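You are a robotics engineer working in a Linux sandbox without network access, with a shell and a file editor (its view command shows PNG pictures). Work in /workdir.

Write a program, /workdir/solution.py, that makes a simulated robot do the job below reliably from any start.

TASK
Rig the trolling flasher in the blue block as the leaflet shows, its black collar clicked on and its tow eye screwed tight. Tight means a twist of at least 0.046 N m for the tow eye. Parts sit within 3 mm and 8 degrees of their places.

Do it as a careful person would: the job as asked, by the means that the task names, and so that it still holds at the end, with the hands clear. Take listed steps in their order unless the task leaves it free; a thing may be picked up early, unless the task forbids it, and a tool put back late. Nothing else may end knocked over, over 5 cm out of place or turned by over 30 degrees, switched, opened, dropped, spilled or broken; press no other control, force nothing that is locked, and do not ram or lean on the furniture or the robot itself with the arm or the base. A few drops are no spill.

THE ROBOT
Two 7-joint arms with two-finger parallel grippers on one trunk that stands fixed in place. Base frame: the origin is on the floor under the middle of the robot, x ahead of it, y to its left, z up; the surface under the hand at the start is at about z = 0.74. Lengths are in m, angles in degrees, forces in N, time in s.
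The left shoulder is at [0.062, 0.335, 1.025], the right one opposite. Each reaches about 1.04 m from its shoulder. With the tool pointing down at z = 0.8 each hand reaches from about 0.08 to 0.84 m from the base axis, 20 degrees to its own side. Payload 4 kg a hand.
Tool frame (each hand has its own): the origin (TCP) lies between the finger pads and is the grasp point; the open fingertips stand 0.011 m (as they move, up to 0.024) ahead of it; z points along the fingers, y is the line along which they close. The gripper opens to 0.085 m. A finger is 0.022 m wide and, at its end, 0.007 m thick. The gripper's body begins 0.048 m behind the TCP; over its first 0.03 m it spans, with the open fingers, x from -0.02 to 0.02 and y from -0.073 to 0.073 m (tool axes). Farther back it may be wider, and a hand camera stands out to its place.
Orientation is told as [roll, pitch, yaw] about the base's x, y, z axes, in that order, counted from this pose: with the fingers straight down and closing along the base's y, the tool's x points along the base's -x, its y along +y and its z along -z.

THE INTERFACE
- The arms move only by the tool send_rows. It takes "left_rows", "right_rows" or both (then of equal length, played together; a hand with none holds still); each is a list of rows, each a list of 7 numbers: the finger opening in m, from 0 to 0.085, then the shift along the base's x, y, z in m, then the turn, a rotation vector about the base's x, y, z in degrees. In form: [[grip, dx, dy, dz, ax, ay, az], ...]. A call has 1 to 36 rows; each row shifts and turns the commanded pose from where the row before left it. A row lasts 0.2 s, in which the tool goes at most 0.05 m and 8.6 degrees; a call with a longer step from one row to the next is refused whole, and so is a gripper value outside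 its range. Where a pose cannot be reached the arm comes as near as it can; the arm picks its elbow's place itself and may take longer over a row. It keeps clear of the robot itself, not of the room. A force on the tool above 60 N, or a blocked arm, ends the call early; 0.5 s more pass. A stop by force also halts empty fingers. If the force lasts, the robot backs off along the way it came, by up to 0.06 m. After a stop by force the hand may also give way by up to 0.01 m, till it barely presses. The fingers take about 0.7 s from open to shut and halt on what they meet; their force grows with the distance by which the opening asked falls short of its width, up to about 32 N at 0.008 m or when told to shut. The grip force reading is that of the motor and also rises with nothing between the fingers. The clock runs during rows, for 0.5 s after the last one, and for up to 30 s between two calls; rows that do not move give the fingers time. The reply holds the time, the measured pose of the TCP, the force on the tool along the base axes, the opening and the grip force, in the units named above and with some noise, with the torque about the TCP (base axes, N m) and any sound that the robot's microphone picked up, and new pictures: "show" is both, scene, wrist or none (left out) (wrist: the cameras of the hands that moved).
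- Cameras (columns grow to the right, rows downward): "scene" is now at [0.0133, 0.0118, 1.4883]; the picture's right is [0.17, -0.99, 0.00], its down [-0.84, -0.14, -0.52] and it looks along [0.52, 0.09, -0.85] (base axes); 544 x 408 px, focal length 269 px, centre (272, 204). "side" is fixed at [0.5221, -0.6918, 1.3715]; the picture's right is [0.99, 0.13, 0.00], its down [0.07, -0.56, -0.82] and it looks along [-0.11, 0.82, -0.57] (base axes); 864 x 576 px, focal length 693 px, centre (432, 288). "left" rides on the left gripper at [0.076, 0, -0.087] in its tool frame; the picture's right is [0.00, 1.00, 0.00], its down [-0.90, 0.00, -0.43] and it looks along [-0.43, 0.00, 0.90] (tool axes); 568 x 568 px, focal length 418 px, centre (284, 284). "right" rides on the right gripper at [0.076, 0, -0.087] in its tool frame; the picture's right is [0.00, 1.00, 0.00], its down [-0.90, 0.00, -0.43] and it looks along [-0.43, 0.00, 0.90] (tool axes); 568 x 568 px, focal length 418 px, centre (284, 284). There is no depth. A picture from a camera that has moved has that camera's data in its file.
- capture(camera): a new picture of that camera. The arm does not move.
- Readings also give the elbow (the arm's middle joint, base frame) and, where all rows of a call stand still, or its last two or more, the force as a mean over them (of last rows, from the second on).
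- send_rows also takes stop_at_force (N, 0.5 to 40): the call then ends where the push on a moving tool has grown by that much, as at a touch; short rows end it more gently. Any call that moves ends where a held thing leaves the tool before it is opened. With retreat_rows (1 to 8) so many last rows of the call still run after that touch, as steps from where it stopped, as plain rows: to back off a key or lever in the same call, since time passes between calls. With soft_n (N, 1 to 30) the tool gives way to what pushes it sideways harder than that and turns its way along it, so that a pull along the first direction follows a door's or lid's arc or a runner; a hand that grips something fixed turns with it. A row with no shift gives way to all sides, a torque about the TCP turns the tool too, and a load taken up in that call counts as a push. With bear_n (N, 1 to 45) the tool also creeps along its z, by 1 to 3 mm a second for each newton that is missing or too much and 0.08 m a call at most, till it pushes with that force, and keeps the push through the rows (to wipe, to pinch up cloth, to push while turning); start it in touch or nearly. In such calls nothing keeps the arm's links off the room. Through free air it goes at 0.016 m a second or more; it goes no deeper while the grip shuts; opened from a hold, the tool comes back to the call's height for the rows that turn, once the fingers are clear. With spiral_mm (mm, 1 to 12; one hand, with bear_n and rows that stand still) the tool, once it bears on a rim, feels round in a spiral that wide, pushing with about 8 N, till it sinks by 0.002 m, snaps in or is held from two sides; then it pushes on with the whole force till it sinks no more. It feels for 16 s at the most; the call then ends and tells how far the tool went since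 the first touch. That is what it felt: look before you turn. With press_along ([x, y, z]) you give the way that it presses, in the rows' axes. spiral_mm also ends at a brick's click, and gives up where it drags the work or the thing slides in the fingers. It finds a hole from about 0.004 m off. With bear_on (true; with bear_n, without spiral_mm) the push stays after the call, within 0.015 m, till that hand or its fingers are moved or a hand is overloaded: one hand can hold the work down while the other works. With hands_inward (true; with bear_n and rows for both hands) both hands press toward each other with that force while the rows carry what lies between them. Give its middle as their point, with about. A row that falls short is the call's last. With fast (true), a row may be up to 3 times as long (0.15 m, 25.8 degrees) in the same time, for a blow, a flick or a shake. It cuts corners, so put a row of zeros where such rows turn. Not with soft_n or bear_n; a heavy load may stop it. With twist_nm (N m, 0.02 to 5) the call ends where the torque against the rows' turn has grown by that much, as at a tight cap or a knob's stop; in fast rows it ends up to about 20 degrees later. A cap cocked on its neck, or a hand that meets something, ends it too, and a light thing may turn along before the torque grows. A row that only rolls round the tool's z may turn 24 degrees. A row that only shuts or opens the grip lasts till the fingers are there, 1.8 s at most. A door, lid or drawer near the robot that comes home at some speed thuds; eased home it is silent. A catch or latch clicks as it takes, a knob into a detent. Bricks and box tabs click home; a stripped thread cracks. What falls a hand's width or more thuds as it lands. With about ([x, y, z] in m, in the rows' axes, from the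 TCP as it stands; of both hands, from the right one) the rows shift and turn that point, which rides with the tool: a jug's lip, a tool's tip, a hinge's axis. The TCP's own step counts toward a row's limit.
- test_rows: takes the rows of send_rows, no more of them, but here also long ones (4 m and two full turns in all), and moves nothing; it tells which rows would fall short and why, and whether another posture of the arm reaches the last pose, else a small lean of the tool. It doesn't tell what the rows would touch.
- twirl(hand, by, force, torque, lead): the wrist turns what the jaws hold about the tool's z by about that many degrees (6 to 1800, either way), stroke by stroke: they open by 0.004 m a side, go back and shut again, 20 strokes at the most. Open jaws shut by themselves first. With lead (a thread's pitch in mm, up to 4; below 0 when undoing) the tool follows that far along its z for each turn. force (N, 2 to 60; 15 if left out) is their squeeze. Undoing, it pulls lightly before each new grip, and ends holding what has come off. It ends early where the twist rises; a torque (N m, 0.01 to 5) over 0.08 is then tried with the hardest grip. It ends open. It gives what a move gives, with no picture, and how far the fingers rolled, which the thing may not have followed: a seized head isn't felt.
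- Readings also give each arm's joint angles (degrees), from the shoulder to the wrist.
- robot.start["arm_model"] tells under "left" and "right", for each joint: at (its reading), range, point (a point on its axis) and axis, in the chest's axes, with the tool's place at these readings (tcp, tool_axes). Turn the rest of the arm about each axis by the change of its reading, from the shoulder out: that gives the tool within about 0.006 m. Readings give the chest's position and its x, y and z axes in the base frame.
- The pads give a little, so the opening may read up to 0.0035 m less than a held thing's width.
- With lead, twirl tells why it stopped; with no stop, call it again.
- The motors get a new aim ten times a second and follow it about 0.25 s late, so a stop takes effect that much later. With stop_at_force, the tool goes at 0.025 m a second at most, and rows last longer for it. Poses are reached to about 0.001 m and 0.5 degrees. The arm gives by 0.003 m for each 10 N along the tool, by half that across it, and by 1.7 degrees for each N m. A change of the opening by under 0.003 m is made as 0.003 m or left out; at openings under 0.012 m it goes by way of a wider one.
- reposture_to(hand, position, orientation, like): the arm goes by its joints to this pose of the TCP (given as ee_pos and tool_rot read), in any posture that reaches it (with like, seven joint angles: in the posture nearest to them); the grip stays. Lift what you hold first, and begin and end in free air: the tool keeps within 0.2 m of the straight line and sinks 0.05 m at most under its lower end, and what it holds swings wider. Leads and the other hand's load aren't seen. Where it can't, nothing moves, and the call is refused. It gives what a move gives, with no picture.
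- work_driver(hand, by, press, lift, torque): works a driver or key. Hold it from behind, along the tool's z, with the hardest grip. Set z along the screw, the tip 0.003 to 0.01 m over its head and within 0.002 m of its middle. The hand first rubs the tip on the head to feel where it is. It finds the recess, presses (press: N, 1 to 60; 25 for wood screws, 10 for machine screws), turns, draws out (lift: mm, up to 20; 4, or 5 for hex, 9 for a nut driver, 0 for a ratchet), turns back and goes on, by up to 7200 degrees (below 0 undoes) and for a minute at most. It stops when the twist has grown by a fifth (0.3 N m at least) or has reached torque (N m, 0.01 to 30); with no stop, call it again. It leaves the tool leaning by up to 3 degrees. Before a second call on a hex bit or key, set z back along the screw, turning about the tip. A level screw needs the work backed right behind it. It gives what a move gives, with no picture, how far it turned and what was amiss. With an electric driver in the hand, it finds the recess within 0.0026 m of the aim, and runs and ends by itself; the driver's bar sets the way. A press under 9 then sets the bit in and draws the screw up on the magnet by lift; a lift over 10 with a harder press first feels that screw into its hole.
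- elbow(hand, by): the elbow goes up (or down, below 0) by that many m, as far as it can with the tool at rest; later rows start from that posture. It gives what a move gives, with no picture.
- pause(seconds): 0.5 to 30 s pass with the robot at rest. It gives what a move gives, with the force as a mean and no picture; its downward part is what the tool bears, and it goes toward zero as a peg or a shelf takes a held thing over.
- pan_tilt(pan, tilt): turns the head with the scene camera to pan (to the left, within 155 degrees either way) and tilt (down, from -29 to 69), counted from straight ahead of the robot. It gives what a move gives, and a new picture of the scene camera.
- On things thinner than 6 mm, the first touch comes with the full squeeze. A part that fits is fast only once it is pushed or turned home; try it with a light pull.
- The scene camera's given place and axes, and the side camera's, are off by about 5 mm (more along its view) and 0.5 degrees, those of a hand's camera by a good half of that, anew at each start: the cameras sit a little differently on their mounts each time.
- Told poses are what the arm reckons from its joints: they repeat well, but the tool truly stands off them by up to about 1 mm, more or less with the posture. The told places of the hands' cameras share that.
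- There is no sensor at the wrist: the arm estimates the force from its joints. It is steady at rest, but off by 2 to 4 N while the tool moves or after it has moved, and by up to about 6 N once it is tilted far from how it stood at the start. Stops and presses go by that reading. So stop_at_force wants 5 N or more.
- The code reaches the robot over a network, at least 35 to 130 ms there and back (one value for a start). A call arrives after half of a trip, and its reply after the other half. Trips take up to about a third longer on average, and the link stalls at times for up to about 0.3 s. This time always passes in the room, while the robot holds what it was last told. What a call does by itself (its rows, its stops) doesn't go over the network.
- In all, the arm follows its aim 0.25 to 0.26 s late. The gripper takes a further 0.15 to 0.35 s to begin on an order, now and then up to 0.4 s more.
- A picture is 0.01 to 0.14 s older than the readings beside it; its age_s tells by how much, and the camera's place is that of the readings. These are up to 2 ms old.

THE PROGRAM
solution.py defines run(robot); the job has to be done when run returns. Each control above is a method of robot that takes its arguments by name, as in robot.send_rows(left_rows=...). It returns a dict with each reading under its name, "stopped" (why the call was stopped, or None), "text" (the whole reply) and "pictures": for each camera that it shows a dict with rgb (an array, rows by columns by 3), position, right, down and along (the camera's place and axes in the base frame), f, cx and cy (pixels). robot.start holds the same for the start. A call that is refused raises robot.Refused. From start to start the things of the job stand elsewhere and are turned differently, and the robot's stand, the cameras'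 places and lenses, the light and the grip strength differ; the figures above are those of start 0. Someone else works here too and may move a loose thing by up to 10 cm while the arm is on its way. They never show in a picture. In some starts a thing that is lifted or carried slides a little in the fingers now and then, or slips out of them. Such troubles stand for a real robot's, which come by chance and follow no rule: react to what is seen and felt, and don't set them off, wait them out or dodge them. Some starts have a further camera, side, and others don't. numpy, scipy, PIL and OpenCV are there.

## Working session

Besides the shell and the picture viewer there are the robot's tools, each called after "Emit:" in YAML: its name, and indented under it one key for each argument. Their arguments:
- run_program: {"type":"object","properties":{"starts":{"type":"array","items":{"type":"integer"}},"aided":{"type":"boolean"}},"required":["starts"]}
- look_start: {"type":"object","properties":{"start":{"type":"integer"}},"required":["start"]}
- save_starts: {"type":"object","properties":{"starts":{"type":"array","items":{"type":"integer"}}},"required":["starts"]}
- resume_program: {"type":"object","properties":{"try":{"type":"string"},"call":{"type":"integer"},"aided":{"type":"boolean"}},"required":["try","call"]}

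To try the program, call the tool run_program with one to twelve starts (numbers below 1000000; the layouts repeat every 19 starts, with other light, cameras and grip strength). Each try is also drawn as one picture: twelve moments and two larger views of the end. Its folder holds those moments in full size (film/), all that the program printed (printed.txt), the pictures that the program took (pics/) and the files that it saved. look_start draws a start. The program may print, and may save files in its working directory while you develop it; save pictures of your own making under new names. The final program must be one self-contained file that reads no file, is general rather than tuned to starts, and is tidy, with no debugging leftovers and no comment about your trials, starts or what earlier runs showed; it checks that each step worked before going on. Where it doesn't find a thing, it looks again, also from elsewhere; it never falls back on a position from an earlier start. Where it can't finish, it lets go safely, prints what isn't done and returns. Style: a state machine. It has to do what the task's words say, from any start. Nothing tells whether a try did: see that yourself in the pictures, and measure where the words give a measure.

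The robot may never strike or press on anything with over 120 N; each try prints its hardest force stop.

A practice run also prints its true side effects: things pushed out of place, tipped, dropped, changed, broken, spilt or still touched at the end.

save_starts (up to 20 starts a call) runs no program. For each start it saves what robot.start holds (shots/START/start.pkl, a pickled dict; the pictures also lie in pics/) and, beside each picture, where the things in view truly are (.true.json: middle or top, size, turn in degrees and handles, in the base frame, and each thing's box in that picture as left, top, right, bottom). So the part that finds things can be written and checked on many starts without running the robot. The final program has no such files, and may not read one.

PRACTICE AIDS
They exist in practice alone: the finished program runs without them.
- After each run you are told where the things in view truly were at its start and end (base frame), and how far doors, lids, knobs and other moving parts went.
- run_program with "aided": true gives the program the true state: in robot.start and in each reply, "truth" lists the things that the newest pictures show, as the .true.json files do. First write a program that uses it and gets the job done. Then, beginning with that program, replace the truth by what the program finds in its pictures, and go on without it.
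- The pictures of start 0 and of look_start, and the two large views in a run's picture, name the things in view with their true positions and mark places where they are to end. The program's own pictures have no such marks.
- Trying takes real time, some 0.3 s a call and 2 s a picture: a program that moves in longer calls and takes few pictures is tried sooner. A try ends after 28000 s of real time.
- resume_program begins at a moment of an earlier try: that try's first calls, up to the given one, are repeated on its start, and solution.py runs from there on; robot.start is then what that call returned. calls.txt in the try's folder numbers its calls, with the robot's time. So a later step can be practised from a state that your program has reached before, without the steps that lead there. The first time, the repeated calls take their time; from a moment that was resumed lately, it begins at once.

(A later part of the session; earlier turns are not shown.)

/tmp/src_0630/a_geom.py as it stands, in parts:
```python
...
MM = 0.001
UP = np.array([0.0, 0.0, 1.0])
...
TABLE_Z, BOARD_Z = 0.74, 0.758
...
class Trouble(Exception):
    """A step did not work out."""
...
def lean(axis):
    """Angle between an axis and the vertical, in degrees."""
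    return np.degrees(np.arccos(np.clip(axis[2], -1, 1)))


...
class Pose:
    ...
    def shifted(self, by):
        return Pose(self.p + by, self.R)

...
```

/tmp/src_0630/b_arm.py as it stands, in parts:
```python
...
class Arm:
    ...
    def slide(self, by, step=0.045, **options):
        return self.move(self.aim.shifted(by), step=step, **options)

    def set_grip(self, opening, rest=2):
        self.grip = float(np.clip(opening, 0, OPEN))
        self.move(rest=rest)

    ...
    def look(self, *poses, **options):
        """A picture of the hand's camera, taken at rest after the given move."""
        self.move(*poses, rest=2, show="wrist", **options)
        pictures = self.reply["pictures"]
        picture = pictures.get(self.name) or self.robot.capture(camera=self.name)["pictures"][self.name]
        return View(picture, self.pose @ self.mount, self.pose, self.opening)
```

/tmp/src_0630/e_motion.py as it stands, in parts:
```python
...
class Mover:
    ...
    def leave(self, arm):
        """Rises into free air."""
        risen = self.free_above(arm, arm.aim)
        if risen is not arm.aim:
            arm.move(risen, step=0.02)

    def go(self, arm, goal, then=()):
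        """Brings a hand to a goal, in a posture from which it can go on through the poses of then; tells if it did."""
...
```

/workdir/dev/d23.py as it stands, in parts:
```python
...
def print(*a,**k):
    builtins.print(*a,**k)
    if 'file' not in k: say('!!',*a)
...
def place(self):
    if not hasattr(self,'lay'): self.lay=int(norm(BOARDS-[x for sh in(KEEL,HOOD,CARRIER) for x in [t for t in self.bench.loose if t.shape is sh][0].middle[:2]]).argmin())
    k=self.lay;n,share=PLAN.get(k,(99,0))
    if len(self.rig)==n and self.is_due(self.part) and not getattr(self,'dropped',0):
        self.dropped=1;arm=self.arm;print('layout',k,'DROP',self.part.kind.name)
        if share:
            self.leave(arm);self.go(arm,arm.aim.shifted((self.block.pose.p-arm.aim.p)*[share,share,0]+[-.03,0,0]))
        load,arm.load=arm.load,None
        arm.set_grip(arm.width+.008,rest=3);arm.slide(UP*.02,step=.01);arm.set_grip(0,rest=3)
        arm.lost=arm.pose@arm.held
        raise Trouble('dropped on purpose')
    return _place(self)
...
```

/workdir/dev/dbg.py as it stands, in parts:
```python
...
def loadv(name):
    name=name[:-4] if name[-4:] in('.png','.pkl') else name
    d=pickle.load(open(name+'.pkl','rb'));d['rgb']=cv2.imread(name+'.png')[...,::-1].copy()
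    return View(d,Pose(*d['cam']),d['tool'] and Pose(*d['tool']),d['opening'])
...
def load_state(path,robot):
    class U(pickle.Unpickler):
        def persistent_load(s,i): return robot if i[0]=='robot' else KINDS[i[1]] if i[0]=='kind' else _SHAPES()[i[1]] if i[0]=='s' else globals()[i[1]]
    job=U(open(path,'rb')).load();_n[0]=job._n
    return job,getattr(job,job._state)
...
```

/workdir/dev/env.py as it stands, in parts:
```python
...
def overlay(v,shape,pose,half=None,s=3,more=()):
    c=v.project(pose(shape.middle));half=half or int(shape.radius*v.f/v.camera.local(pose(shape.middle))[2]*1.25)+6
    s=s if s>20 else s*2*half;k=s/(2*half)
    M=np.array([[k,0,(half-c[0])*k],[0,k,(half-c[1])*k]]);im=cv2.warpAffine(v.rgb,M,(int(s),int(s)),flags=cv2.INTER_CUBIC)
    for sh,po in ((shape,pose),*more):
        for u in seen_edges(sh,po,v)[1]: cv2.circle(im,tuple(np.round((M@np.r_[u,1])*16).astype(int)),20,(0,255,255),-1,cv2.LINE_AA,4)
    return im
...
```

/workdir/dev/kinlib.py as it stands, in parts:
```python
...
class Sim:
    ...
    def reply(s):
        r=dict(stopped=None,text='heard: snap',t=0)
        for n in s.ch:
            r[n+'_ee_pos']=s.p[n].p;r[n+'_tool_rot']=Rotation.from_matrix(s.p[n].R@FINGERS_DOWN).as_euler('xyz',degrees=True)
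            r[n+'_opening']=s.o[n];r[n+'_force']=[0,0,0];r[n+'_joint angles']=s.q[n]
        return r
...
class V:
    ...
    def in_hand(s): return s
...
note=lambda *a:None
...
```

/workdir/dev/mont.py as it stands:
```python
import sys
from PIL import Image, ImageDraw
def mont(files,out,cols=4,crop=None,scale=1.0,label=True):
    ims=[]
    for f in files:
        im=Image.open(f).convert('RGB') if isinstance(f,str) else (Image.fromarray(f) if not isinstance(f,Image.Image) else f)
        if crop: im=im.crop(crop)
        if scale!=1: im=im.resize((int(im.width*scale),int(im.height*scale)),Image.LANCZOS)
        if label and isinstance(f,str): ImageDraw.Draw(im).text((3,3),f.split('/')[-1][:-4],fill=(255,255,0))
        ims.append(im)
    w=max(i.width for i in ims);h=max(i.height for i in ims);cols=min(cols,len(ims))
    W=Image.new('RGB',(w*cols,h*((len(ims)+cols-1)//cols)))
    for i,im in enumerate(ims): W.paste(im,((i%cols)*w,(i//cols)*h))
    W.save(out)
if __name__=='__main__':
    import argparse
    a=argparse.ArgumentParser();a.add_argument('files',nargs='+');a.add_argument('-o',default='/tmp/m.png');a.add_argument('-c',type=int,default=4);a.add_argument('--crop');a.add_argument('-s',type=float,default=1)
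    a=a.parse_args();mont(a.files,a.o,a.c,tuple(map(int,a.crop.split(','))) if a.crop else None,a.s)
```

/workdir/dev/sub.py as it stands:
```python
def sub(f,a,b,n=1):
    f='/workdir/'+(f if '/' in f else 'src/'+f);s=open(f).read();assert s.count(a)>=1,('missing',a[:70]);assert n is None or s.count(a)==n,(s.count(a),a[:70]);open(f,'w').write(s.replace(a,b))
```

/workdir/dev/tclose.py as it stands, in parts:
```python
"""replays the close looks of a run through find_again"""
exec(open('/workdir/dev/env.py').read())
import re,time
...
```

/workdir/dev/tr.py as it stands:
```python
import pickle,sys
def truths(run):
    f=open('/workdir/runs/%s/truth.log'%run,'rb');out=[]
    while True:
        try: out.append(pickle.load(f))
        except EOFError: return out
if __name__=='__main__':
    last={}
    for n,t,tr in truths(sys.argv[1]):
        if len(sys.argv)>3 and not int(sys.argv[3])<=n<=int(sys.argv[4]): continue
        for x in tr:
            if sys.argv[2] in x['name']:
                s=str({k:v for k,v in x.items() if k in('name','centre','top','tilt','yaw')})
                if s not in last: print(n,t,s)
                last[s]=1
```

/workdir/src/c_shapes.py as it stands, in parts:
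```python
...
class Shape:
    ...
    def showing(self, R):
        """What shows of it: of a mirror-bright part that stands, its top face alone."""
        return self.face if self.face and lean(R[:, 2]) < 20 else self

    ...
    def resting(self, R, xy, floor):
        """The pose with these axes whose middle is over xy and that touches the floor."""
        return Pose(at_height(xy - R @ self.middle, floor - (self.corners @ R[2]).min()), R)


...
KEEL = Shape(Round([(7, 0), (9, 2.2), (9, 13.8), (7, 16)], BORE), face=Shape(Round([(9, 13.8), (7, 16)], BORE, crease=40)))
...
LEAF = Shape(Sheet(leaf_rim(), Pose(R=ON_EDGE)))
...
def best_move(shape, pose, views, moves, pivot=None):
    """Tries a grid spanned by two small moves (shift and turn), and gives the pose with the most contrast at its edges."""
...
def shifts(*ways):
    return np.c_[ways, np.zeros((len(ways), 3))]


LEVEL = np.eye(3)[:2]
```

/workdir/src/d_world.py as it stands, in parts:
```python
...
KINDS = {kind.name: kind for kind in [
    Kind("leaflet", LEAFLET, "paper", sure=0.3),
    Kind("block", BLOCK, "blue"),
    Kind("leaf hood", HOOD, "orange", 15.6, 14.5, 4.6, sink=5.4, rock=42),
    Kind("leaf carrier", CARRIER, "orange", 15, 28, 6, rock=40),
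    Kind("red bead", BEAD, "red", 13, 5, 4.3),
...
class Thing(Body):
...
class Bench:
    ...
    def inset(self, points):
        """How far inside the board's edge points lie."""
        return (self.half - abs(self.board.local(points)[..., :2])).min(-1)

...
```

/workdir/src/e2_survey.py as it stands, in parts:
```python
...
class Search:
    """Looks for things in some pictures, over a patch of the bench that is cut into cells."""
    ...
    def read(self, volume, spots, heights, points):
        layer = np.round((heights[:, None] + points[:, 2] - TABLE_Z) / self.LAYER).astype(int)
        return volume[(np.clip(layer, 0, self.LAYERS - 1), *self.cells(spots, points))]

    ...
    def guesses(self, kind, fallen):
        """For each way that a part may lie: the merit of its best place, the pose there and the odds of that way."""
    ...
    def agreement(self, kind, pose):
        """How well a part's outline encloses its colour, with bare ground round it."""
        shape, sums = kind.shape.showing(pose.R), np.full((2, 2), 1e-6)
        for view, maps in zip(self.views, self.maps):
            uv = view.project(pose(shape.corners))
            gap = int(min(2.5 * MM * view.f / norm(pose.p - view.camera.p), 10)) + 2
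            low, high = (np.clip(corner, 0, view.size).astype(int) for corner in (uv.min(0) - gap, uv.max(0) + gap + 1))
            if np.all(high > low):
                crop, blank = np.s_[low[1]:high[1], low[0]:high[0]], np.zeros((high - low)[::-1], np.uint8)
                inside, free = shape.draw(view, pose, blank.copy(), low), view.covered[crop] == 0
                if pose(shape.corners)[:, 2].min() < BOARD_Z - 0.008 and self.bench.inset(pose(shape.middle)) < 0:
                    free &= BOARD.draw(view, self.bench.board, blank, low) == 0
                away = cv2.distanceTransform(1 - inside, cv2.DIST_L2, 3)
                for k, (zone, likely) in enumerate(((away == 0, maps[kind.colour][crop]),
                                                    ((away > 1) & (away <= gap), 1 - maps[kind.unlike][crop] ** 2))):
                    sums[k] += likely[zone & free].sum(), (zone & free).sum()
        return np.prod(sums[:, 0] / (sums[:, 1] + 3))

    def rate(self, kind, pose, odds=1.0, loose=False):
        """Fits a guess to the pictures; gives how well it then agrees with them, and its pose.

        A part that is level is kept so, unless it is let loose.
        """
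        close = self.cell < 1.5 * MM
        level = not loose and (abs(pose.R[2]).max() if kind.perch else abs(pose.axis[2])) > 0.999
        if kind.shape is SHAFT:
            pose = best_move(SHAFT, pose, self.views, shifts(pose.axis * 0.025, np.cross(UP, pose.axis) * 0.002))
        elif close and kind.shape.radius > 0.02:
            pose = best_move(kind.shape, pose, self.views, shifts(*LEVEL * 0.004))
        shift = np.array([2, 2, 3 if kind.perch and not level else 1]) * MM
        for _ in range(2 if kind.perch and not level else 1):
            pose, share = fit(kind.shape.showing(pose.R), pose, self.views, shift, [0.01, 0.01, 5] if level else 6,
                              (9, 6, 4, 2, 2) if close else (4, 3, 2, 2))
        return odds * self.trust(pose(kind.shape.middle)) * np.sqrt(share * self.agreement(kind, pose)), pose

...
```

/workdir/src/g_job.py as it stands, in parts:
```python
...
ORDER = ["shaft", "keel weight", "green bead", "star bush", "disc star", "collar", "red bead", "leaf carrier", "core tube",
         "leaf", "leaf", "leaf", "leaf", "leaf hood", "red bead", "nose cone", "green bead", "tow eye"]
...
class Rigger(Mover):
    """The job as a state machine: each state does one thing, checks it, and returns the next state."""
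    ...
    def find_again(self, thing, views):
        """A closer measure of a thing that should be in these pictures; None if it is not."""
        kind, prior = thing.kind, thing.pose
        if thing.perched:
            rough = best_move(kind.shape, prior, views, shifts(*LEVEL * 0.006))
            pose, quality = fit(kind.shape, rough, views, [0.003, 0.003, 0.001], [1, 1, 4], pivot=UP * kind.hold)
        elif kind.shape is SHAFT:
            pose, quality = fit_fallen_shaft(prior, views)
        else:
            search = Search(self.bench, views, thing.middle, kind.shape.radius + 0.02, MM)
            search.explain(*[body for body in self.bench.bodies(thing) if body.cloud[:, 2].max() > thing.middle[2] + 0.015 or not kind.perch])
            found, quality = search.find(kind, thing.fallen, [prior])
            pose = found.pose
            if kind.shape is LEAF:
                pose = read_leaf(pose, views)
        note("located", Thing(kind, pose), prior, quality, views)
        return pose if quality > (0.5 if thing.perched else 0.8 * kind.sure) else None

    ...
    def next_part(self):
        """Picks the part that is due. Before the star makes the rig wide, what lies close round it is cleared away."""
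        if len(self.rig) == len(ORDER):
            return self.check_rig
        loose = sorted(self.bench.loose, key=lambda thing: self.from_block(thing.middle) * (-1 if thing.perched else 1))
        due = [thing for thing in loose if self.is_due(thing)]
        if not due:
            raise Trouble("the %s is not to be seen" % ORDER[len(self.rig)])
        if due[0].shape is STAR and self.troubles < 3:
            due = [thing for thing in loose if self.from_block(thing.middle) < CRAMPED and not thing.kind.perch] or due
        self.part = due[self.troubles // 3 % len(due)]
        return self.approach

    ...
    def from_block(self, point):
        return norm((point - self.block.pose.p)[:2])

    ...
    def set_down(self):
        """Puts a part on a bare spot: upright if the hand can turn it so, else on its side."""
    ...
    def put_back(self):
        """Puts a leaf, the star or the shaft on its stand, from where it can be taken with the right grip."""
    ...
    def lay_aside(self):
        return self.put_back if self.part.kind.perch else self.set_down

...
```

View /tmp/m.png

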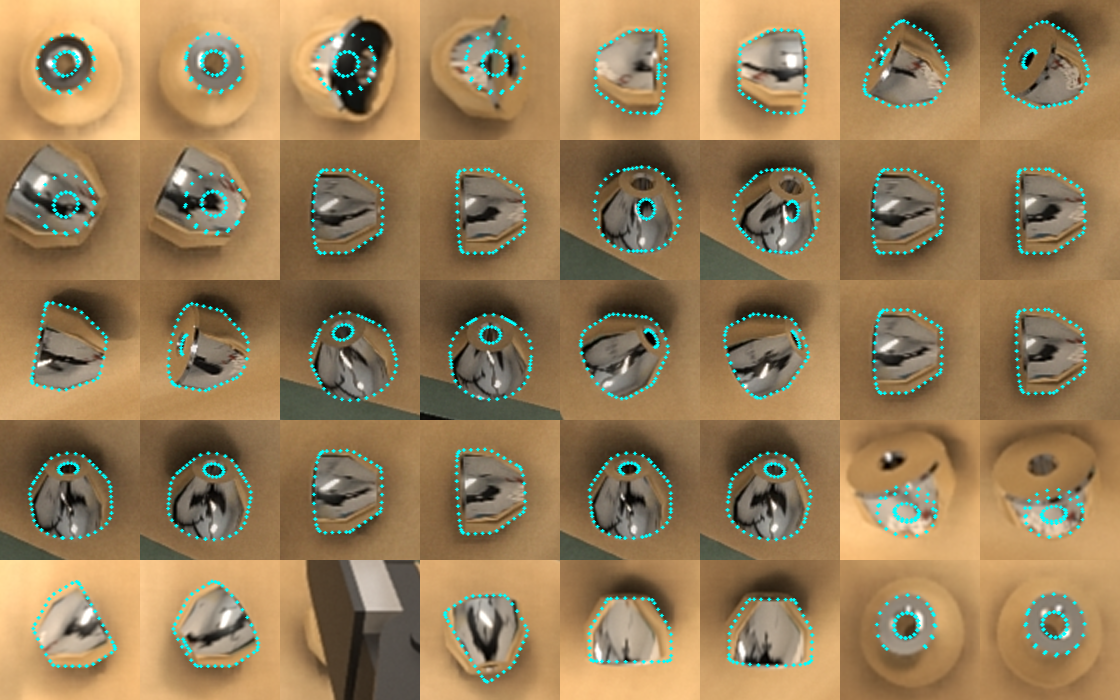

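```bash
cd /workdir; cat > /tmp/e.py <<'E'
import sys;sys.path.insert(0,'/workdir/dev')
from sub import sub
sub('e2_survey.py','''        """How well a part's outline encloses its colour, with bare ground round it."""''','''        """How well a part's outline encloses its colour, with bare ground round it. A mirror that lies shows some wood."""''')
sub('e2_survey.py','''        return np.prod(sums[:, 0] / (sums[:, 1] + 3))
''','''        enclosed, bare = sums[:, 0] / (sums[:, 1] + 3)
        return min(enclosed / 0.65, 0.9) * bare if shape.face else enclosed * bare
''')
E
python3 /tmp/e.py; (python3 dev/tclose.py 023 69 "nose cone" > /tmp/o1 2>&1;  python3 dev/tclose.py 023 70,71,72,73,74,75,76,77,78,79,80 "nose cone|keel" >> /tmp/o1 2>&1; python3 dev/tresurvey.py 023 69 | grep -v kept >> /tmp/o1) & python3 dev/tsurvey.py 0 3 6 7 11 12 14 16 18 > /tmp/o2; wait; cut -c1-150 /tmp/o1 /tmp/o2
```

```text
69 141 nose cone lean 0 az -62 yaw 0 q 0.68 TRUE err [ 0.1  0.5 -0.8] tilt 0 yaw -90.0 | was lean 0.0 yaw 0.1 
69 147 nose cone lean 102 az 126 yaw -50 q 0.51 TRUE err [-2.5  2.5  1.3] tilt 121 yaw 100.0 | was lean 0.0 yaw -0.1 BAD
69 151 nose cone lean 92 az -2 yaw 178 q 0.69 TRUE err [-0.3  2.1 -0.5] tilt 90 yaw 91.0 | was lean 105.6 yaw -43.9 
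69 152 nose cone lean 88 az 0 yaw 56 q 0.65 TRUE err [ 0.3 -0.8 -0.3] tilt 90 yaw 91.0 | was lean 0.0 yaw -0.1 
69 153 nose cone lean 94 az 2 yaw -137 q 0.69 TRUE err [-0.2 -0.7 -2.4] tilt 90 yaw 91.0 | was lean 0.0 yaw -0.1 
69 157 nose cone lean 91 az 31 yaw 129 q 0.71 TRUE err [ 0.4  0.2 -1.5] tilt 90 yaw 121.0 | was lean 113.6 yaw -144.4 
69 158 nose cone lean 118 az 169 yaw -15 q 0.63 TRUE err [-4.1  1.   0.2] tilt 90 yaw 121.0 | was lean 0.0 yaw -0.1 BAD
69 159 nose cone lean 91 az 30 yaw 136 q 0.70 TRUE err [ 0.2 -0.1 -1.5] tilt 90 yaw 121.0 | was lean 98.6 yaw -40.1 
69 160 nose cone lean 90 az 31 yaw -152 q 0.75 TRUE err [ 0.4 -0.  -0.3] tilt 90 yaw 121.0 | was lean 93.8 yaw 145.6 
69 161 nose cone lean 88 az 31 yaw 35 q 0.71 TRUE err [-0.4  0.5  0.1] tilt 90 yaw 121.0 | was lean 121.4 yaw 89.3 
69 162 nose cone lean 93 az 26 yaw 146 q 0.74 TRUE err [-0.5  0.2 -0. ] tilt 90 yaw 121.0 | was lean 0.0 yaw -0.1 
69 163 nose cone lean 91 az 32 yaw 135 q 0.70 TRUE err [ 0.3 -0.1 -1.4] tilt 90 yaw 121.0 | was lean 101.4 yaw -130.5 
69 164 nose cone lean 88 az 31 yaw 7 q 0.73 TRUE err [-1.   0.  -0.6] tilt 90 yaw 121.0 | was lean 0.0 yaw -0.1 
69 165 nose cone lean 92 az 32 yaw -140 q 0.71 TRUE err [-0.   0.1 -2. ] tilt 90 yaw 121.0 | was lean 103.6 yaw -141.1 
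69 166 nose cone lean 89 az 29 yaw 104 q 0.71 TRUE err [-0.9  0.1 -0.4] tilt 90 yaw 121.0 | was lean 111.5 yaw 34.3 
69 167 nose cone lean 0 az 20 yaw -0 q 0.62 TRUE err [ 1.5  2.  -2.6] tilt 90 yaw 121.0 | was lean 0.0 yaw -0.1 BAD
69 171 nose cone lean 93 az 31 yaw -141 q 0.71 TRUE err [-0.4  0.9 -1.5] tilt 90 yaw 121.0 | was lean 113.5 yaw -156.0 
69 172 nose cone lean 91 az -78 yaw 117 q 0.71 TRUE err [-0.3 -0.9 -0.2] tilt 90 yaw 121.0 | was lean 116.9 yaw -156.0 
69 175 nose cone lean 133 az 114 yaw -77 q 0.66 TRUE err [ 1.4 -1.   0.2] tilt 121 yaw -135.0 | was lean 126.5 yaw -79.4 BAD
69 178 nose cone lean 0 az 173 yaw -0 q 0.82 TRUE err [-0.5 -0.2 -1.6] tilt 0 yaw 109.0 | was lean 0.0 yaw -0.1 
20 4 1.2 s each
71 024 keel weight lean 0 az 119 yaw 0 q 0.78 TRUE err [ 0.2  0.6 -0.1] tilt 0 yaw 121.0 | was lean 0.0 yaw 0.3 
72 024 keel weight lean 95 az 133 yaw -30 q 0.62 TRUE err [-0.3 -0.5  0.4] tilt 0 yaw -103.0 | was lean 95.8 yaw -56.6 BAD
72 044 keel weight lean 0 az 16 yaw 0 q 0.81 TRUE err [-0.2 -0.6 -0.2] tilt 0 yaw -108.0 | was lean 0.0 yaw 0.1 
73 024 keel weight lean 0 az -131 yaw 1 q 0.79 TRUE err [ 0.3 -0.5  0.2] tilt 0 yaw -79.0 | was lean 0.0 yaw 0.8 
73 117 nose cone lean 0 az 96 yaw 0 q 0.67 TRUE err [ 0.3  1.2 -0.3] tilt 0 yaw -90.0 | was lean 0.0 yaw 0.1 
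75 025 keel weight lean 0 az 76 yaw -0 q 0.78 TRUE err [ 0.5 -0.9  1.3] tilt 0 yaw -28.0 | was lean 0.0 yaw -0.1 
76 024 keel weight lean 0 az 109 yaw -0 q 0.81 TRUE err [-0.3 -0.9 -0.1] tilt 0 yaw -41.0 | was lean 0.0 yaw -0.0 
76 191 nose cone lean 0 az 67 yaw 0 q 0.78 TRUE err [-0.7  0.4 -1.2] tilt 0 yaw -91.0 | was lean 0.0 yaw 0.0 
77 024 keel weight lean 0 az -125 yaw 1 q 0.83 TRUE err [ 0.1 -0.6 -0.5] tilt 0 yaw 75.0 | was lean 0.0 yaw 0.6 
78 024 keel weight lean 0 az 63 yaw -0 q 0.74 TRUE err [-0.2 -0.7  0.3] tilt 0 yaw 41.0 | was lean 0.0 yaw -0.1 
78 044 keel weight lean 0 az -142 yaw -0 q 0.78 TRUE err [-0.8 -0.2 -0.1] tilt 0 yaw 48.0 | was lean 0.0 yaw -0.1 
79 024 keel weight lean 0 az -169 yaw 0 q 0.83 TRUE err [-0.7 -0.4 -0.1] tilt 0 yaw -40.0 | was lean 0.0 yaw 0.1 
79 140 nose cone lean 0 az -102 yaw 0 q 0.83 TRUE err [-0.1  0.4 -1. ] tilt 0 yaw -90.0 | was lean 0.0 yaw 0.1 
80 043 keel weight lean 0 az 148 yaw 0 q 0.79 TRUE err [-0.2 -0.2  0.8] tilt 0 yaw 13.0 | was lean 0.0 yaw 0.1 
80 144 nose cone lean 0 az 74 yaw 0 q 0.64 TRUE err [-0.   1.2 -1. ] tilt 0 yaw -90.0 | was lean 0.0 yaw 0.1 
15 1 0.5 s each
== 69 ck 85 #050 8
   green bead    q 0.89 [ 0.454 -0.17   0.764] lean 0 az 95 ny 90 [-0.8  0.1  0.6] tilt 180 yaw -107 3s
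== 69 ck 495 #146 9
   nose cone     q 0.72 [ 0.317 -0.143  0.765] lean 0 az -29 ny 90 [-1.  -1.2 -1.3] tilt 121 yaw 100 4s
== 0 True 34 0.57 0.74 0.85 0.78 0.74 0.67 0.84 0.83 0.75 0.72 0.83 0.79 0.79 0.81 0.75 0.65 0.72 0.70 0.80 0.81 | 
== 3 True 30 0.45 0.75 0.85 0.79 0.84 0.72 0.85 0.85 0.74 0.70 0.83 0.79 0.85 0.74 0.80 0.74 0.67 0.63 0.75 0.83 | 
== 6 True 32 0.46 0.76 0.80 0.79 0.76 0.70 0.87 0.67 0.73 0.67 0.81 0.64 0.76 0.69 0.72 0.74 0.69 0.71 0.75 0.78 | 
== 7 True 28 0.50 0.75 0.86 0.77 0.73 0.76 0.90 0.86 0.71 0.69 0.76 0.71 0.80 0.73 0.72 0.67 0.72 0.68 0.77 0.76 | 
== 11 True 27 0.49 0.73 0.83 0.77 0.73 0.70 0.86 0.92 0.75 0.71 0.80 0.73 0.83 0.73 0.72 0.70 0.66 0.57 0.64 0.90 | 
== 12 True 28 0.46 0.73 0.79 0.79 0.69 0.61 0.80 0.87 0.73 0.67 0.80 0.70 0.76 0.73 0.71 0.76 0.67 0.65 0.71 0.86 | 
== 14 True 28 0.51 0.76 0.88 0.81 0.77 0.74 0.86 0.85 0.73 0.68 0.84 0.70 0.84 0.72 0.77 0.75 0.76 0.71 0.74 0.83 | 
== 16 True 27 0.50 0.75 0.78 0.79 0.79 0.68 0.90 0.86 0.71 0.73 0.82 0.69 0.70 0.73 0.77 0.72 0.73 0.62 0.77 0.80 | 
== 18 True 25 0.51 0.74 0.87 0.76 0.77 0.60 0.84 0.85 0.72 0.73 0.80 0.67 0.74 0.75 0.78 0.70 0.74 0.69 0.79 0.87 | 
```

```bash
cd /workdir; grep -n -A12 "^#024" runs/023_start72/log.txt | cut -c1-220; python3 dev/tclose.py 023 72 "keel"
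```

```text
39:#024 located keel weight [0.4156 0.2865 0.7662] lean 95.8 yaw -56.6 d [ 0.8  0.4 -0.6] rot [-9.2 -4.3 15.4] share 0.549 TRUE err [-0.4 -0.5  0.2] tilt 0 yaw -103.0
40-== ck 46 approach 1 keel weight t 131.7
41-== ck 46 take 1 keel weight t 131.7
42-    shut r t 142.8 [0.4232 0.2746 0.7821] [123  52] F [-0.8, -1.5, 1.0] o 0.0175 [-0.5  0.5 -0.1]  
43-#025 slid keel weight [-0.0043 -0.      0.0215] lean 149.8 yaw -179.8 d [-0.4 -0.   0.6] rot [-0.  -1.8  0. ] share 0.559 TRUE err [-0.1 -0.2 -0.5] tilt 0 yaw -103.0
44-#026 held keel weight [-0.004 -0.     0.021] lean 148.8 yaw -179.8 d [-0.1 -0.   0.1] rot [-0.  -0.8  0. ] share 0.518 TRUE err [-0.  -0.4  0. ] tilt 0 yaw -103.0
45-== ck 52 thread 1 keel weight t 144.7
46-    [STOP 54] stopped (right hand): the held thing left the tool; the commanded pose is now the measured one [0.0609, 0.335, 1.4459] [0.3, -0.1349, 1.311]
47-    [54 t=149.2] ['heard: thud']
48-!! Step 2: the keel weight slipped from the fingers.
49-== ck 54 recover 1 keel weight t 149.2
50-== ck 56 survey 1 keel weight t 152.2
51-#027 kept leaf hood [ 0.4048 -0.1503  0.7731] lean 0.0 yaw -5.8  share 0.868 TRUE err [-0.2  0.7  1.1] tilt 0 yaw 51.0
72 024 keel weight lean 95 az 133 yaw -30 q 0.62 TRUE err [-0.3 -0.5  0.4] tilt 0 yaw -103.0 | was lean 95.8 yaw -56.6 BAD
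72 044 keel weight lean 0 az 16 yaw 0 q 0.81 TRUE err [-0.2 -0.6 -0.2] tilt 0 yaw -108.0 | was lean 0.0 yaw 0.1 
2 1 0.4 s each
```

View /tmp/m.png

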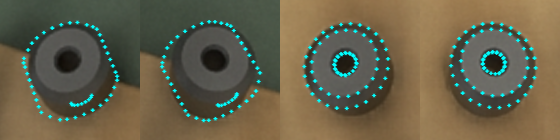

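```bash
cd /workdir; grep -n "keel" runs/023_start72/log.txt | head -3 | cut -c1-200; cat > /tmp/k3.py <<'E'
exec(open('/workdir/dev/env.py').read())
class R: Refused=Exception
d='runs/023_start72/'
V=[loadv(f) for f in sorted(glob.glob(d+'v024?_*.png'))]
cks=[c for c in sorted(glob.glob(d+'ck_*.st')) if int(c[-7:-3])<46]
job,st=load_state(cks[-1],R());b=job.bench;th=job.part;k=th.kind
print(th.middle,b.inset(th.middle),b.board.p,b.board.yaw)
se=Search(b,V,th.middle,k.shape.radius+.02,MM)
g=se.guesses(k,False)
for i,(m,p,o) in enumerate(g):
    if lean(p.axis)<5 or i<2: print(i,round(m,2),p(k.shape.middle),lean(p.axis),se.rate(k,p,o)[0])
P=KEEL.resting(np.eye(3),np.array([.4156,.2865,0]),BOARD_Z)
P=best_move(KEEL.face,P,V,shifts(*LEVEL*.004))
q,p=se.rate(k,P);print(q,p(KEEL.middle),se.agreement(k,p),b.inset(p.p))
ims=[]
for v,mp in zip(se.views,se.maps):
    ims.append(overlay(v,KEEL.face,p,s=260,half=45))
    v2=copy.copy(v);v2.rgb=np.dstack([mp['grey'],mp['foreign'],mp['table']]).__mul__(255).astype(np.uint8);ims.append(overlay(v2,KEEL.face,p,s=260,half=45))
mont(ims,'/tmp/m.png',4)
E
python3 /tmp/k3.py
```

```text
16:#013 survey keel weight [0.4149 0.2861 0.7668] lean 85.8 yaw 106.3  share 0.610 
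38:== ck 39 approach 1 keel weight t 117.6
39:#024 located keel weight [0.4156 0.2865 0.7662] lean 95.8 yaw -56.6 d [ 0.8  0.4 -0.6] rot [-9.2 -4.3 15.4] share 0.549 TRUE err [-0.4 -0.5  0.2] tilt 0 yaw -103.0
[0.4149 0.2861 0.7668] 0.004162844296485613 [ 0.5343 -0.0896  0.758 ] 0.05561930014083829
0 0.87 [0.4167 0.2837 0.766 ] 0.0 0.37542863575144103
1 0.83 [0.4162 0.2882 0.7668] 89.99999999999999 0.5844931992525374
0.8434809937234969 [0.416  0.2868 0.7655] 0.8327672496930139 0.0034789616632643905
```

View /tmp/m.png

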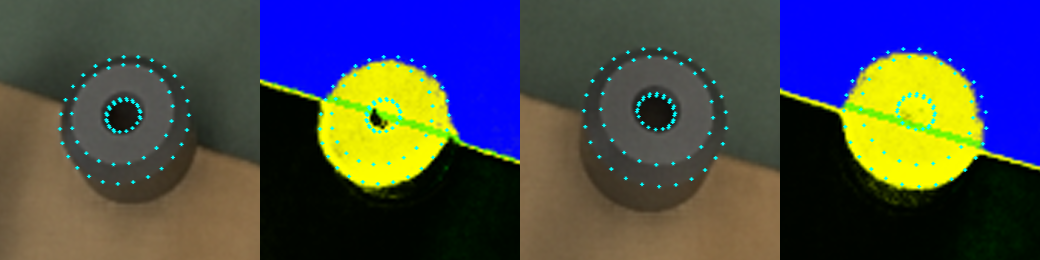

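```bash
cd /workdir; cat > /tmp/e.py <<'E'
import sys;sys.path.insert(0,'/workdir/dev')
from sub import sub
sub('e2_survey.py','''        elif close and kind.shape.radius > 0.02:
            pose = best_move(kind.shape, pose, self.views, shifts(*LEVEL * 0.004))
''','''        elif close if kind.shape.radius > 0.02 else lean(pose.axis) < 1:
            pose = best_move(kind.shape.showing(pose.R), pose, self.views, shifts(*LEVEL * 0.004))
''')
E
python3 /tmp/e.py; (python3 dev/tclose.py 023 69,70,71,72,73,74,75,76,77,78,79,80 > /tmp/o1 2>&1 &  python3 dev/tclose.py 022 57,58,59,60,61,62,63,64,65,66,67,68 > /tmp/o2 2>&1; wait); cut -c1-170 /tmp/o1 /tmp/o2
```

```text
69 147 nose cone lean 102 az 126 yaw -50 q 0.51 TRUE err [-2.5  2.5  1.3] tilt 121 yaw 100.0 | was lean 0.0 yaw -0.1 BAD
69 158 nose cone lean 118 az 169 yaw -15 q 0.63 TRUE err [-4.1  1.   0.2] tilt 90 yaw 121.0 | was lean 0.0 yaw -0.1 BAD
69 167 nose cone lean 0 az -3 yaw -0 q 0.62 TRUE err [ 1.5  2.  -2.6] tilt 90 yaw 121.0 | was lean 0.0 yaw -0.1 BAD
69 175 nose cone lean 133 az 114 yaw -77 q 0.66 TRUE err [ 1.4 -1.   0.2] tilt 121 yaw -135.0 | was lean 126.5 yaw -79.4 BAD
72 110 leaf lean 0 az -174 yaw 1 q 0.74 TRUE err [-2.7  0.2 -2.2] tilt 1 yaw 0.0 | was lean 0.3 yaw 1.2 BAD
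72 131 leaf lean 99 az 92 yaw -142 q 0.54 TRUE err [-287.2 -226.1  -19.5] tilt 84 yaw 2.0 | was lean 99.4 yaw -142.1 BAD
72 132 leaf lean 95 az 81 yaw -18 q 0.34 TRUE err [-298.9 -276.1  -21.9] tilt 84 yaw 2.0 | was lean 95.0 yaw -18.0 BAD
72 133 leaf lean 108 az 81 yaw -36 q 0.37 TRUE err [-300.1 -349.7  -14.4] tilt 84 yaw 2.0 | was lean 107.7 yaw -36.0 BAD
72 134 leaf lean 86 az -90 yaw 72 q 0.48 TRUE err [-290.9 -382.6  -22.6] tilt 84 yaw 2.0 | was lean 86.2 yaw 71.8 BAD
72 135 leaf lean 90 az -90 yaw -180 q 0.59 TRUE err [-285.3 -463.1  -18.1] tilt 84 yaw 2.0 | was lean 90.0 yaw -180.0 BAD
72 136 leaf None q 0.03 NONE | was lean 91.9 yaw -7.6 BAD
72 143 leaf lean 31 az -21 yaw -117 q 0.69 TRUE err [ 16.9  15.7 -93.9] tilt 3 yaw 46.0 | was lean 30.8 yaw -116.7 BAD
72 144 leaf lean 34 az 72 yaw -23 q 0.59 TRUE err [-16.5  17.4 -90. ] tilt 2 yaw 136.0 | was lean 34.1 yaw -23.2 BAD
72 145 leaf lean 153 az -79 yaw 160 q 0.52 TRUE err [ -8.5  20.6 -92.9] tilt 2 yaw 136.0 | was lean 152.7 yaw 160.5 BAD
72 152 leaf lean 152 az -75 yaw 162 q 0.57 TRUE err [ -7.2  19.8 -89.3] tilt 2 yaw 136.0 | was lean 152.1 yaw 161.7 BAD
72 159 leaf lean 150 az -75 yaw 162 q 0.60 TRUE err [ -6.5  18.7 -87.4] tilt 2 yaw 136.0 | was lean 150.5 yaw 162.3 BAD
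72 166 leaf lean 150 az -70 yaw 165 q 0.60 TRUE err [ -4.8  18.4 -84.7] tilt 2 yaw 136.0 | was lean 149.5 yaw 164.7 BAD
72 173 leaf lean 146 az -73 yaw 166 q 0.63 TRUE err [ -4.8  16.5 -84.5] tilt 2 yaw 136.0 | was lean 146.0 yaw 165.6 BAD
72 180 leaf lean 145 az -70 yaw 168 q 0.63 TRUE err [ -4.   16.3 -84.2] tilt 2 yaw 136.0 | was lean 145.5 yaw 167.8 BAD
76 141 leaf lean 90 az 170 yaw 80 q 0.85 TRUE err [-2.5 -0.2  0.6] tilt 90 yaw 79.0 | was lean 90.0 yaw 79.6 BAD
78 083 disc star lean 0 az 100 yaw 0 q 0.40 TRUE err [ 42.3 -59.6  -0.2] tilt 0 yaw -89.0 | was lean 0.0 yaw 0.5 BAD
78 084 disc star None q 0.12 NONE | was lean 5.7 yaw 37.1 BAD
78 100 disc star None q 0.31 NONE | was lean 0.0 yaw 24.0 BAD
80 160 tow eye None q 0.04 NONE | was lean 0.0 yaw 42.1 BAD
262 24 1.9 s each
59 108 red bead lean 0 az -128 yaw -0 q 0.42 TRUE err [ 14.1 -44.    0.4] tilt 0 yaw -61.0 | was lean 0.0 yaw -0.2 BAD
60 152 tow eye None q 0.00 NONE | was lean 94.1 yaw -74.1 BAD
60 156 tow eye None q 0.00 NONE | was lean 89.2 yaw -62.9 BAD
60 160 tow eye None q 0.00 NONE | was lean 0.0 yaw 85.1 BAD
60 163 tow eye None q 0.00 NONE | was lean 0.0 yaw 134.8 BAD
60 169 tow eye None q 0.00 NONE | was lean 0.0 yaw 135.3 BAD
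65 032 green bead None q 0.43 NONE | was lean 0.0 yaw -0.3 BAD
66 063 red bead lean 0 az 158 yaw -0 q 0.44 TRUE err [ -1.6 -99.9  -0.1] tilt 0 yaw -177.0 | was lean 0.0 yaw -0.0 BAD
256 8 0.7 s each
```

```bash
cd /workdir; grep -h " located " runs/02[23]_start*/log.txt | awk '{for(i=1;i<=NF;i++) if($i=="share" && $(i+1)<0.63) print}' | grep -v "nose cone" | sed -E 's/\[[^]]*\] lean/lean/; s/ d \[.*\] share/ share/' | cut -c1-140
```

```text
#108 located red bead lean 0.0 yaw -0.2 share 0.421 TRUE err [ 14.1 -44.    0.4] tilt 0 yaw -61.0
#021 located shaft lean 89.4 yaw -35.3 share 0.604 TRUE err [-0.8 -1.8  0.7] tilt 90 yaw 0.0
#106 located leaf hood lean 0.0 yaw 3.4 share 0.581 TRUE err [-0.  -0.2 -0.2] tilt 0 yaw 40.0
#152 located tow eye lean 94.1 yaw -74.1 share 0.000 
#156 located tow eye lean 89.2 yaw -62.9 share 0.000 
#160 located tow eye lean 0.0 yaw 85.1 share 0.000 
#163 located tow eye lean 0.0 yaw 134.8 share 0.000 
#169 located tow eye lean 0.0 yaw 135.3 share 0.000 
#117 located red bead lean 0.0 yaw -0.1 share 0.574 TRUE err [ 0.5  0.1 -0. ] tilt 0 yaw -161.0
#142 located tow eye lean 82.1 yaw 160.7 share 0.628 
#032 located green bead lean 0.0 yaw -0.3 share 0.433 TRUE err [ 3.5 80.4 -0.2] tilt 0 yaw 31.0
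#063 located red bead lean 0.0 yaw -0.0 share 0.437 TRUE err [ -1.7 -99.9   0.1] tilt 0 yaw -177.0
#158 located tow eye lean 0.0 yaw 42.9 share 0.599 
#087 located leaf lean 0.9 yaw 0.3 share 0.620 TRUE err [-1.  -0.4  1. ] tilt 1 yaw 0.0
#097 located leaf lean 1.9 yaw -0.6 share 0.576 TRUE err [-2.2  0.1  0.4] tilt 1 yaw 0.0
#105 located leaf lean 0.8 yaw 0.7 share 0.601 TRUE err [-0.5 -0.8  0.7] tilt 1 yaw 0.0
#024 located keel weight lean 95.8 yaw -56.6 share 0.549 TRUE err [-0.4 -0.5  0.2] tilt 0 yaw -103.0
#131 located leaf lean 99.4 yaw -142.1 share 0.539 TRUE err [-287.2 -226.1  -19.5] tilt 84 yaw 2.0
#132 located leaf lean 95.0 yaw -18.0 share 0.344 TRUE err [-298.9 -276.1  -21.9] tilt 84 yaw 2.0
#133 located leaf lean 107.7 yaw -36.0 share 0.371 TRUE err [-300.1 -349.7  -14.4] tilt 84 yaw 2.0
#134 located leaf lean 86.2 yaw 71.8 share 0.477 TRUE err [-290.9 -382.6  -22.6] tilt 84 yaw 2.0
#135 located leaf lean 90.0 yaw -180.0 share 0.593 TRUE err [-285.3 -463.1  -18.1] tilt 84 yaw 2.0
#136 located leaf lean 91.9 yaw -7.6 share 0.026 TRUE err [-289.9 -460.8  -30.9] tilt 84 yaw 2.0
#144 located leaf lean 34.1 yaw -23.2 share 0.580 TRUE err [-16.5  17.4 -90. ] tilt 2 yaw 136.0
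#145 located leaf lean 152.7 yaw 160.5 share 0.521 TRUE err [ -8.5  20.6 -92.9] tilt 2 yaw 136.0
#152 located leaf lean 152.1 yaw 161.7 share 0.563 TRUE err [ -7.2  19.8 -89.3] tilt 2 yaw 136.0
#159 located leaf lean 150.5 yaw 162.3 share 0.596 TRUE err [ -6.5  18.7 -87.4] tilt 2 yaw 136.0
#166 located leaf lean 149.5 yaw 164.7 share 0.596 TRUE err [ -4.8  18.4 -84.7] tilt 2 yaw 136.0
#173 located leaf lean 146.0 yaw 165.6 share 0.622 TRUE err [ -4.8  16.5 -84.5] tilt 2 yaw 136.0
#180 located leaf lean 145.5 yaw 167.8 share 0.625 TRUE err [ -4.   16.3 -84.2] tilt 2 yaw 136.0
#060 located red bead lean 0.0 yaw 0.0 share 0.515 TRUE err [-0.1  0.5  0. ] tilt 0 yaw 15.0
#084 located leaf lean 0.4 yaw 3.4 share 0.583 TRUE err [-0.4 -0.6  1.2] tilt 1 yaw 0.0
#068 located disc star lean 0.4 yaw 0.1 share 0.612 TRUE err [ 0.5 -0.6 -1.5] tilt 0 yaw -90.0
#083 located disc star lean 0.0 yaw 0.5 share 0.402 TRUE err [ 42.3 -59.6  -0.2] tilt 0 yaw -89.0
#084 located disc star lean 5.7 yaw 37.1 share 0.116 TRUE err [ 209.9 -145.5   -3.3] tilt 0 yaw -58.0
#100 located disc star lean 0.0 yaw 24.0 share 0.311 TRUE err [-121.2  -15.8  -18.9] tilt 0 yaw -84.0
#115 located disc star lean 0.0 yaw 5.4 share 0.612 TRUE err [ 0.5 -1.6  0.6] tilt 0 yaw -84.0
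#116 located disc star lean 0.0 yaw 0.6 share 0.604 TRUE err [-0.3 -1.4 -0.9] tilt 0 yaw -89.0
#066 located disc star lean 0.0 yaw 89.6 share 0.627 TRUE err [-0.1  0.3 -0.7] tilt 0 yaw -90.0
#124 located leaf hood lean 0.0 yaw 0.1 share 0.575 TRUE err [-0.5  0.3 -0.8] tilt 0 yaw 40.0
#160 located tow eye lean 0.0 yaw 42.1 share 0.035 
```

```bash
cd /workdir; cat > /tmp/e.py <<'E'
import sys;sys.path.insert(0,'/workdir/dev')
from sub import sub
sub('g_job.py','''        return pose if quality > (0.5 if thing.perched else 0.8 * kind.sure) else None''','''        return pose if quality > 0.47 else None''')
E
python3 /tmp/e.py; head -14 dev/drive.py > dev/d24.py; cat >> dev/d24.py <<'E'

LIMIT=1000
def now(self): return max(a.reply['t'] for a in self.arms)
def is_due(self,thing): return thing.kind.name==self.todo[0]
def advance(self,why):
    print('EXPERIMENT',self.todo[0],why,'t',now(self));self.todo=self.todo[1:];self.dropped=False
    self.troubles=self.handlings=0;self.misleading=[];self.useless=[];self.trails={}
def next_part(self):
    if not hasattr(self,'todo'):
        self.rng=np.random.default_rng(int(abs(self.bench.board.p[0])*1e6));self.dropped=False
        self.todo=['leaf','disc star','leaf','leaf','leaf'] if self.rng.random()<.6 else ['disc star','leaf','leaf','leaf','leaf']
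        self.shaft=Thing(KINDS['shaft'],self.block.pose)
    if self.troubles>=4:
        k=self.todo[0];advance(self,'GIVEN UP');self.todo=[x for x in self.todo if x!=k]
    if not self.todo or now(self)>LIMIT and not self.dropped or now(self)>LIMIT+250: return self.finish
    due=sorted([t for t in self.bench.loose if self.is_due(t)],key=lambda t:(t.perched,-self.from_block(t.middle)))
    if not due or self.dropped and len(due)<ORDER.count(self.todo[0]): raise Trouble('not to be seen')
    if self.dropped and due[0].perched: advance(self,'fell back');return self.next_part
    self.part=due[0]
    return self.approach
def place(self):
    if not (self.grasp.final and self.is_due(self.part)): return self.lay_aside()
    arm=self.arm
    note('held',Thing(self.part.kind,arm.held),None,0,[arm.look().in_hand()])
    if self.dropped:
        advance(self,'RECOVERED')
        if not self.todo or not self.is_due(self.part) or now(self)>LIMIT: return self.give_back
    r=self.rng.uniform
    off=[r(-.11,.035),r(-.04,.12),0] if self.part.shape is LEAF else [r(-.09,.02),r(-.1,.05),0]
    self.leave(arm);self.go(arm,arm.aim.shifted(off))
    self.dropped=True;print('DROP',self.part.kind.name,np.round(off,3),'t',now(self))
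    arm.load=None
    arm.set_grip(arm.width+.008,rest=3);arm.slide(UP*.02,step=.01);arm.set_grip(0,rest=3)
    arm.lost=arm.pose@arm.held
    raise Trouble('dropped on purpose')
def give_back(self):
    st=self.put_back()
    if st==self.set_down: self.set_down()
    self.part.fallen=self.part.fallen and st==self.set_down
    return self.next_part
Rigger.place=place;Rigger.next_part=next_part;Rigger.is_due=is_due;Rigger.give_back=give_back
_ck=checkpoint
def checkpoint(job,state):
    _ck(job,state)
    if now(job)>LIMIT+400: raise SystemExit
E
DRIVE=dev/d24.py ./mk.sh; cat dev/kinlib.py | head -80; cat dev/kinflat.py
```

```text
"""offline kinematic test of the planner: kinsim.py layouts..."""
exec(open('/workdir/dev/teye.py').read().split("if __name__")[0])
import time
class Sim:
    class Refused(Exception): pass
    def __init__(s,N):
        s.start=pickle.load(open('/workdir/shots/%d/start.pkl'%N,'rb'));s.ch={n:Chain(s.start,n) for n in('left','right')}
        s.q={n:PARKED.copy() for n in s.ch};s.p={n:s.ch[n].forward(s.q[n])[0] for n in s.ch};s.o={n:.085 for n in s.ch};s.hops=0
        s.start={**s.start,**s.reply()}
    def reply(s):
        r=dict(stopped=None,text='heard: snap',t=0)
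        for n in s.ch:
            r[n+'_ee_pos']=s.p[n].p;r[n+'_tool_rot']=Rotation.from_matrix(s.p[n].R@FINGERS_DOWN).as_euler('xyz',degrees=True)
            r[n+'_opening']=s.o[n];r[n+'_force']=[0,0,0];r[n+'_joint angles']=s.q[n]
        return r
    def send_rows(s,**kw):
        for n in s.ch:
            for row in kw.get(n+'_rows',[]):
                g=s.p[n].nudged(np.r_[row[1:4],np.radians(row[4:])])
                for p in spread([s.p[n],g])[1:]:
                    q=s.ch[n].solve(s.q[n],p,12)
                    if q is None or np.any(abs(q)>s.ch[n].limits[:,1]): raise Trouble('row fails %s %s %s'%(n,s.q[n].round(),p.p))
                    s.q[n]=q
                s.p[n]=g;s.o[n]=row[0] if row[0]>0 else s.job.grasp.width
        return s.reply()
    def pause(s,**kw): return s.reply()
    def twirl(s,**kw): return {**s.reply(),'stopped':'torque asked for'}
    def reposture_to(s,hand,position,orientation,like):
        p=Pose(position,Rotation.from_euler('xyz',orientation,degrees=True).as_matrix()@FINGERS_DOWN)
        q=s.ch[hand].solve(np.array(like),p,20);s.hops+=1
        z=min(s.ch[hand].forward(e)[0].p[2] for e in np.linspace(s.q[hand],q,9))
        if z<min(p.p[2],s.p[hand].p[2])-.05: print('   !! sinks');raise s.Refused()
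        s.q[hand]=q;s.p[hand]=p;return s.reply()
class V:
    covered=0
    def in_hand(s): return s
def _look(self,*poses,**kw): self.move(*poses,rest=1,**kw);return V()
Arm.look=_look
fit=lambda shape,pose,*a,**k:(pose,1.0)
best_move=lambda shape,pose,*a,**k:pose
Rigger.find_again=lambda self,thing,views:thing.pose
presence=lambda *a:1
HOOD.draw=lambda *a:0
Rigger.measure_spinner=lambda self,t,v:t.pose
Rigger.check_rim_hold=lambda *a:None
_low=Rigger.lower
def _lower(self,distance,down=-UP,**k):
    st=sys._getframe(1).f_code.co_name
    if st=='lower_on_shaft' and sys._getframe(2).f_code.co_name=='start_eye': distance-=.009
    elif st in('put_back','set_down'): distance-=.001
    elif st in('stand_shaft',) or k.get('force')==6: distance-=.004
    return _low(self,distance,down,**k)
Rigger.lower=_lower
note=lambda *a:None
LOG=[]
def log(a,tag='',tgt=None):
    if tag in('shut','settled','set down','touch') or tag.startswith(('turned','back','in ','swung')):
        az,t=hand_angles(a.pose.R);LOG.append('%s %s(%d,%d)'%(tag,a.name[0],az,t))
def make(N):
    r=Sim(N);job=r.job=Rigger(r);job.bench=loadb(N);[setattr(t,'measured',False) for t in job.bench.loose];job.block=[t for t in job.bench.fixtures if t.shape is BLOCK][0]
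    return r,job
"""kinflat.py leaf|star|shaft|steep|base seeds... : planner test for a dropped flat part"""
exec(open('/workdir/dev/replan.py').read().split('if __name__')[0])
what=sys.argv[1]
def forward(job,n):
    while len(job.rig)<n:
        due=sorted([t for t in job.bench.loose if job.is_due(t)],key=lambda t:-job.from_block(t.middle))[0];job.part=due
        if due.shape is SHAFT: due.pose=Pose(job.block.pose(UP*(BLOCK.height-TAB_DEPTH)),job.block.pose.R);job.shaft=due
        elif due.shape is LEAF: due.slot=len(job.rigged(LEAF));due.pose=job.leaf_seat(due.slot)
        else: due.pose=Pose(job.shaft.pose(UP*job.seat_height()),job.block.pose.R)
        job.count_in()
for seed in map(int,sys.argv[2:]):
    rng=np.random.default_rng(seed);r,job=make(seed%19);b=job.bench
    forward(job,{'star':4,'shaft':0}.get(what,12));n0=len(job.rig)
    part=sorted([t for t in b.loose if job.is_due(t)],key=lambda t:-job.from_block(t.middle))[0];src=part.middle;part.fallen=True
    for _ in range(9999):
        s=rng.uniform(0,1)**2;xy=src*(1-s)+job.block.pose.p*s+np.r_[rng.normal(0,.04,2),0];z=BOARD_Z
        R={'leaf':spin(rng.uniform(0,360))@pitch(90)@spin(rng.choice([90,-90])),'star':spin(rng.uniform(0,90)),'shaft':spin(rng.normal(-90,25))@pitch(91)@spin(90+rng.uniform(-42,42)),
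           'steep':spin(rng.uniform(0,360))@turn([rng.uniform(-.7,.7),0,0])@pitch(rng.uniform(40,140)),'base':spin(rng.normal(0,5)+rng.choice([0,180]))@pitch(90)@spin(rng.choice([90,-90]))}[what]
        if what=='base': xy=src+[rng.normal(0,.008),rng.choice([-.0225,.0225]),0];z+=.006
        part.pose=part.shape.resting(R,xy,z);c=b.cloud(part);c=c[c[:,2]>BOARD_Z+.0085*(what=='base')]
        if b.inset(xy)>.012 and cKDTree(c).query(part.cloud)[0].min()>(.002 if what=='base' else .005) and job.from_block(xy)>.07: break
    job.part=part;job.arm=job.arms[0];print(seed,'n=%d'%n0,end=' ');play(job,job.approach)
```

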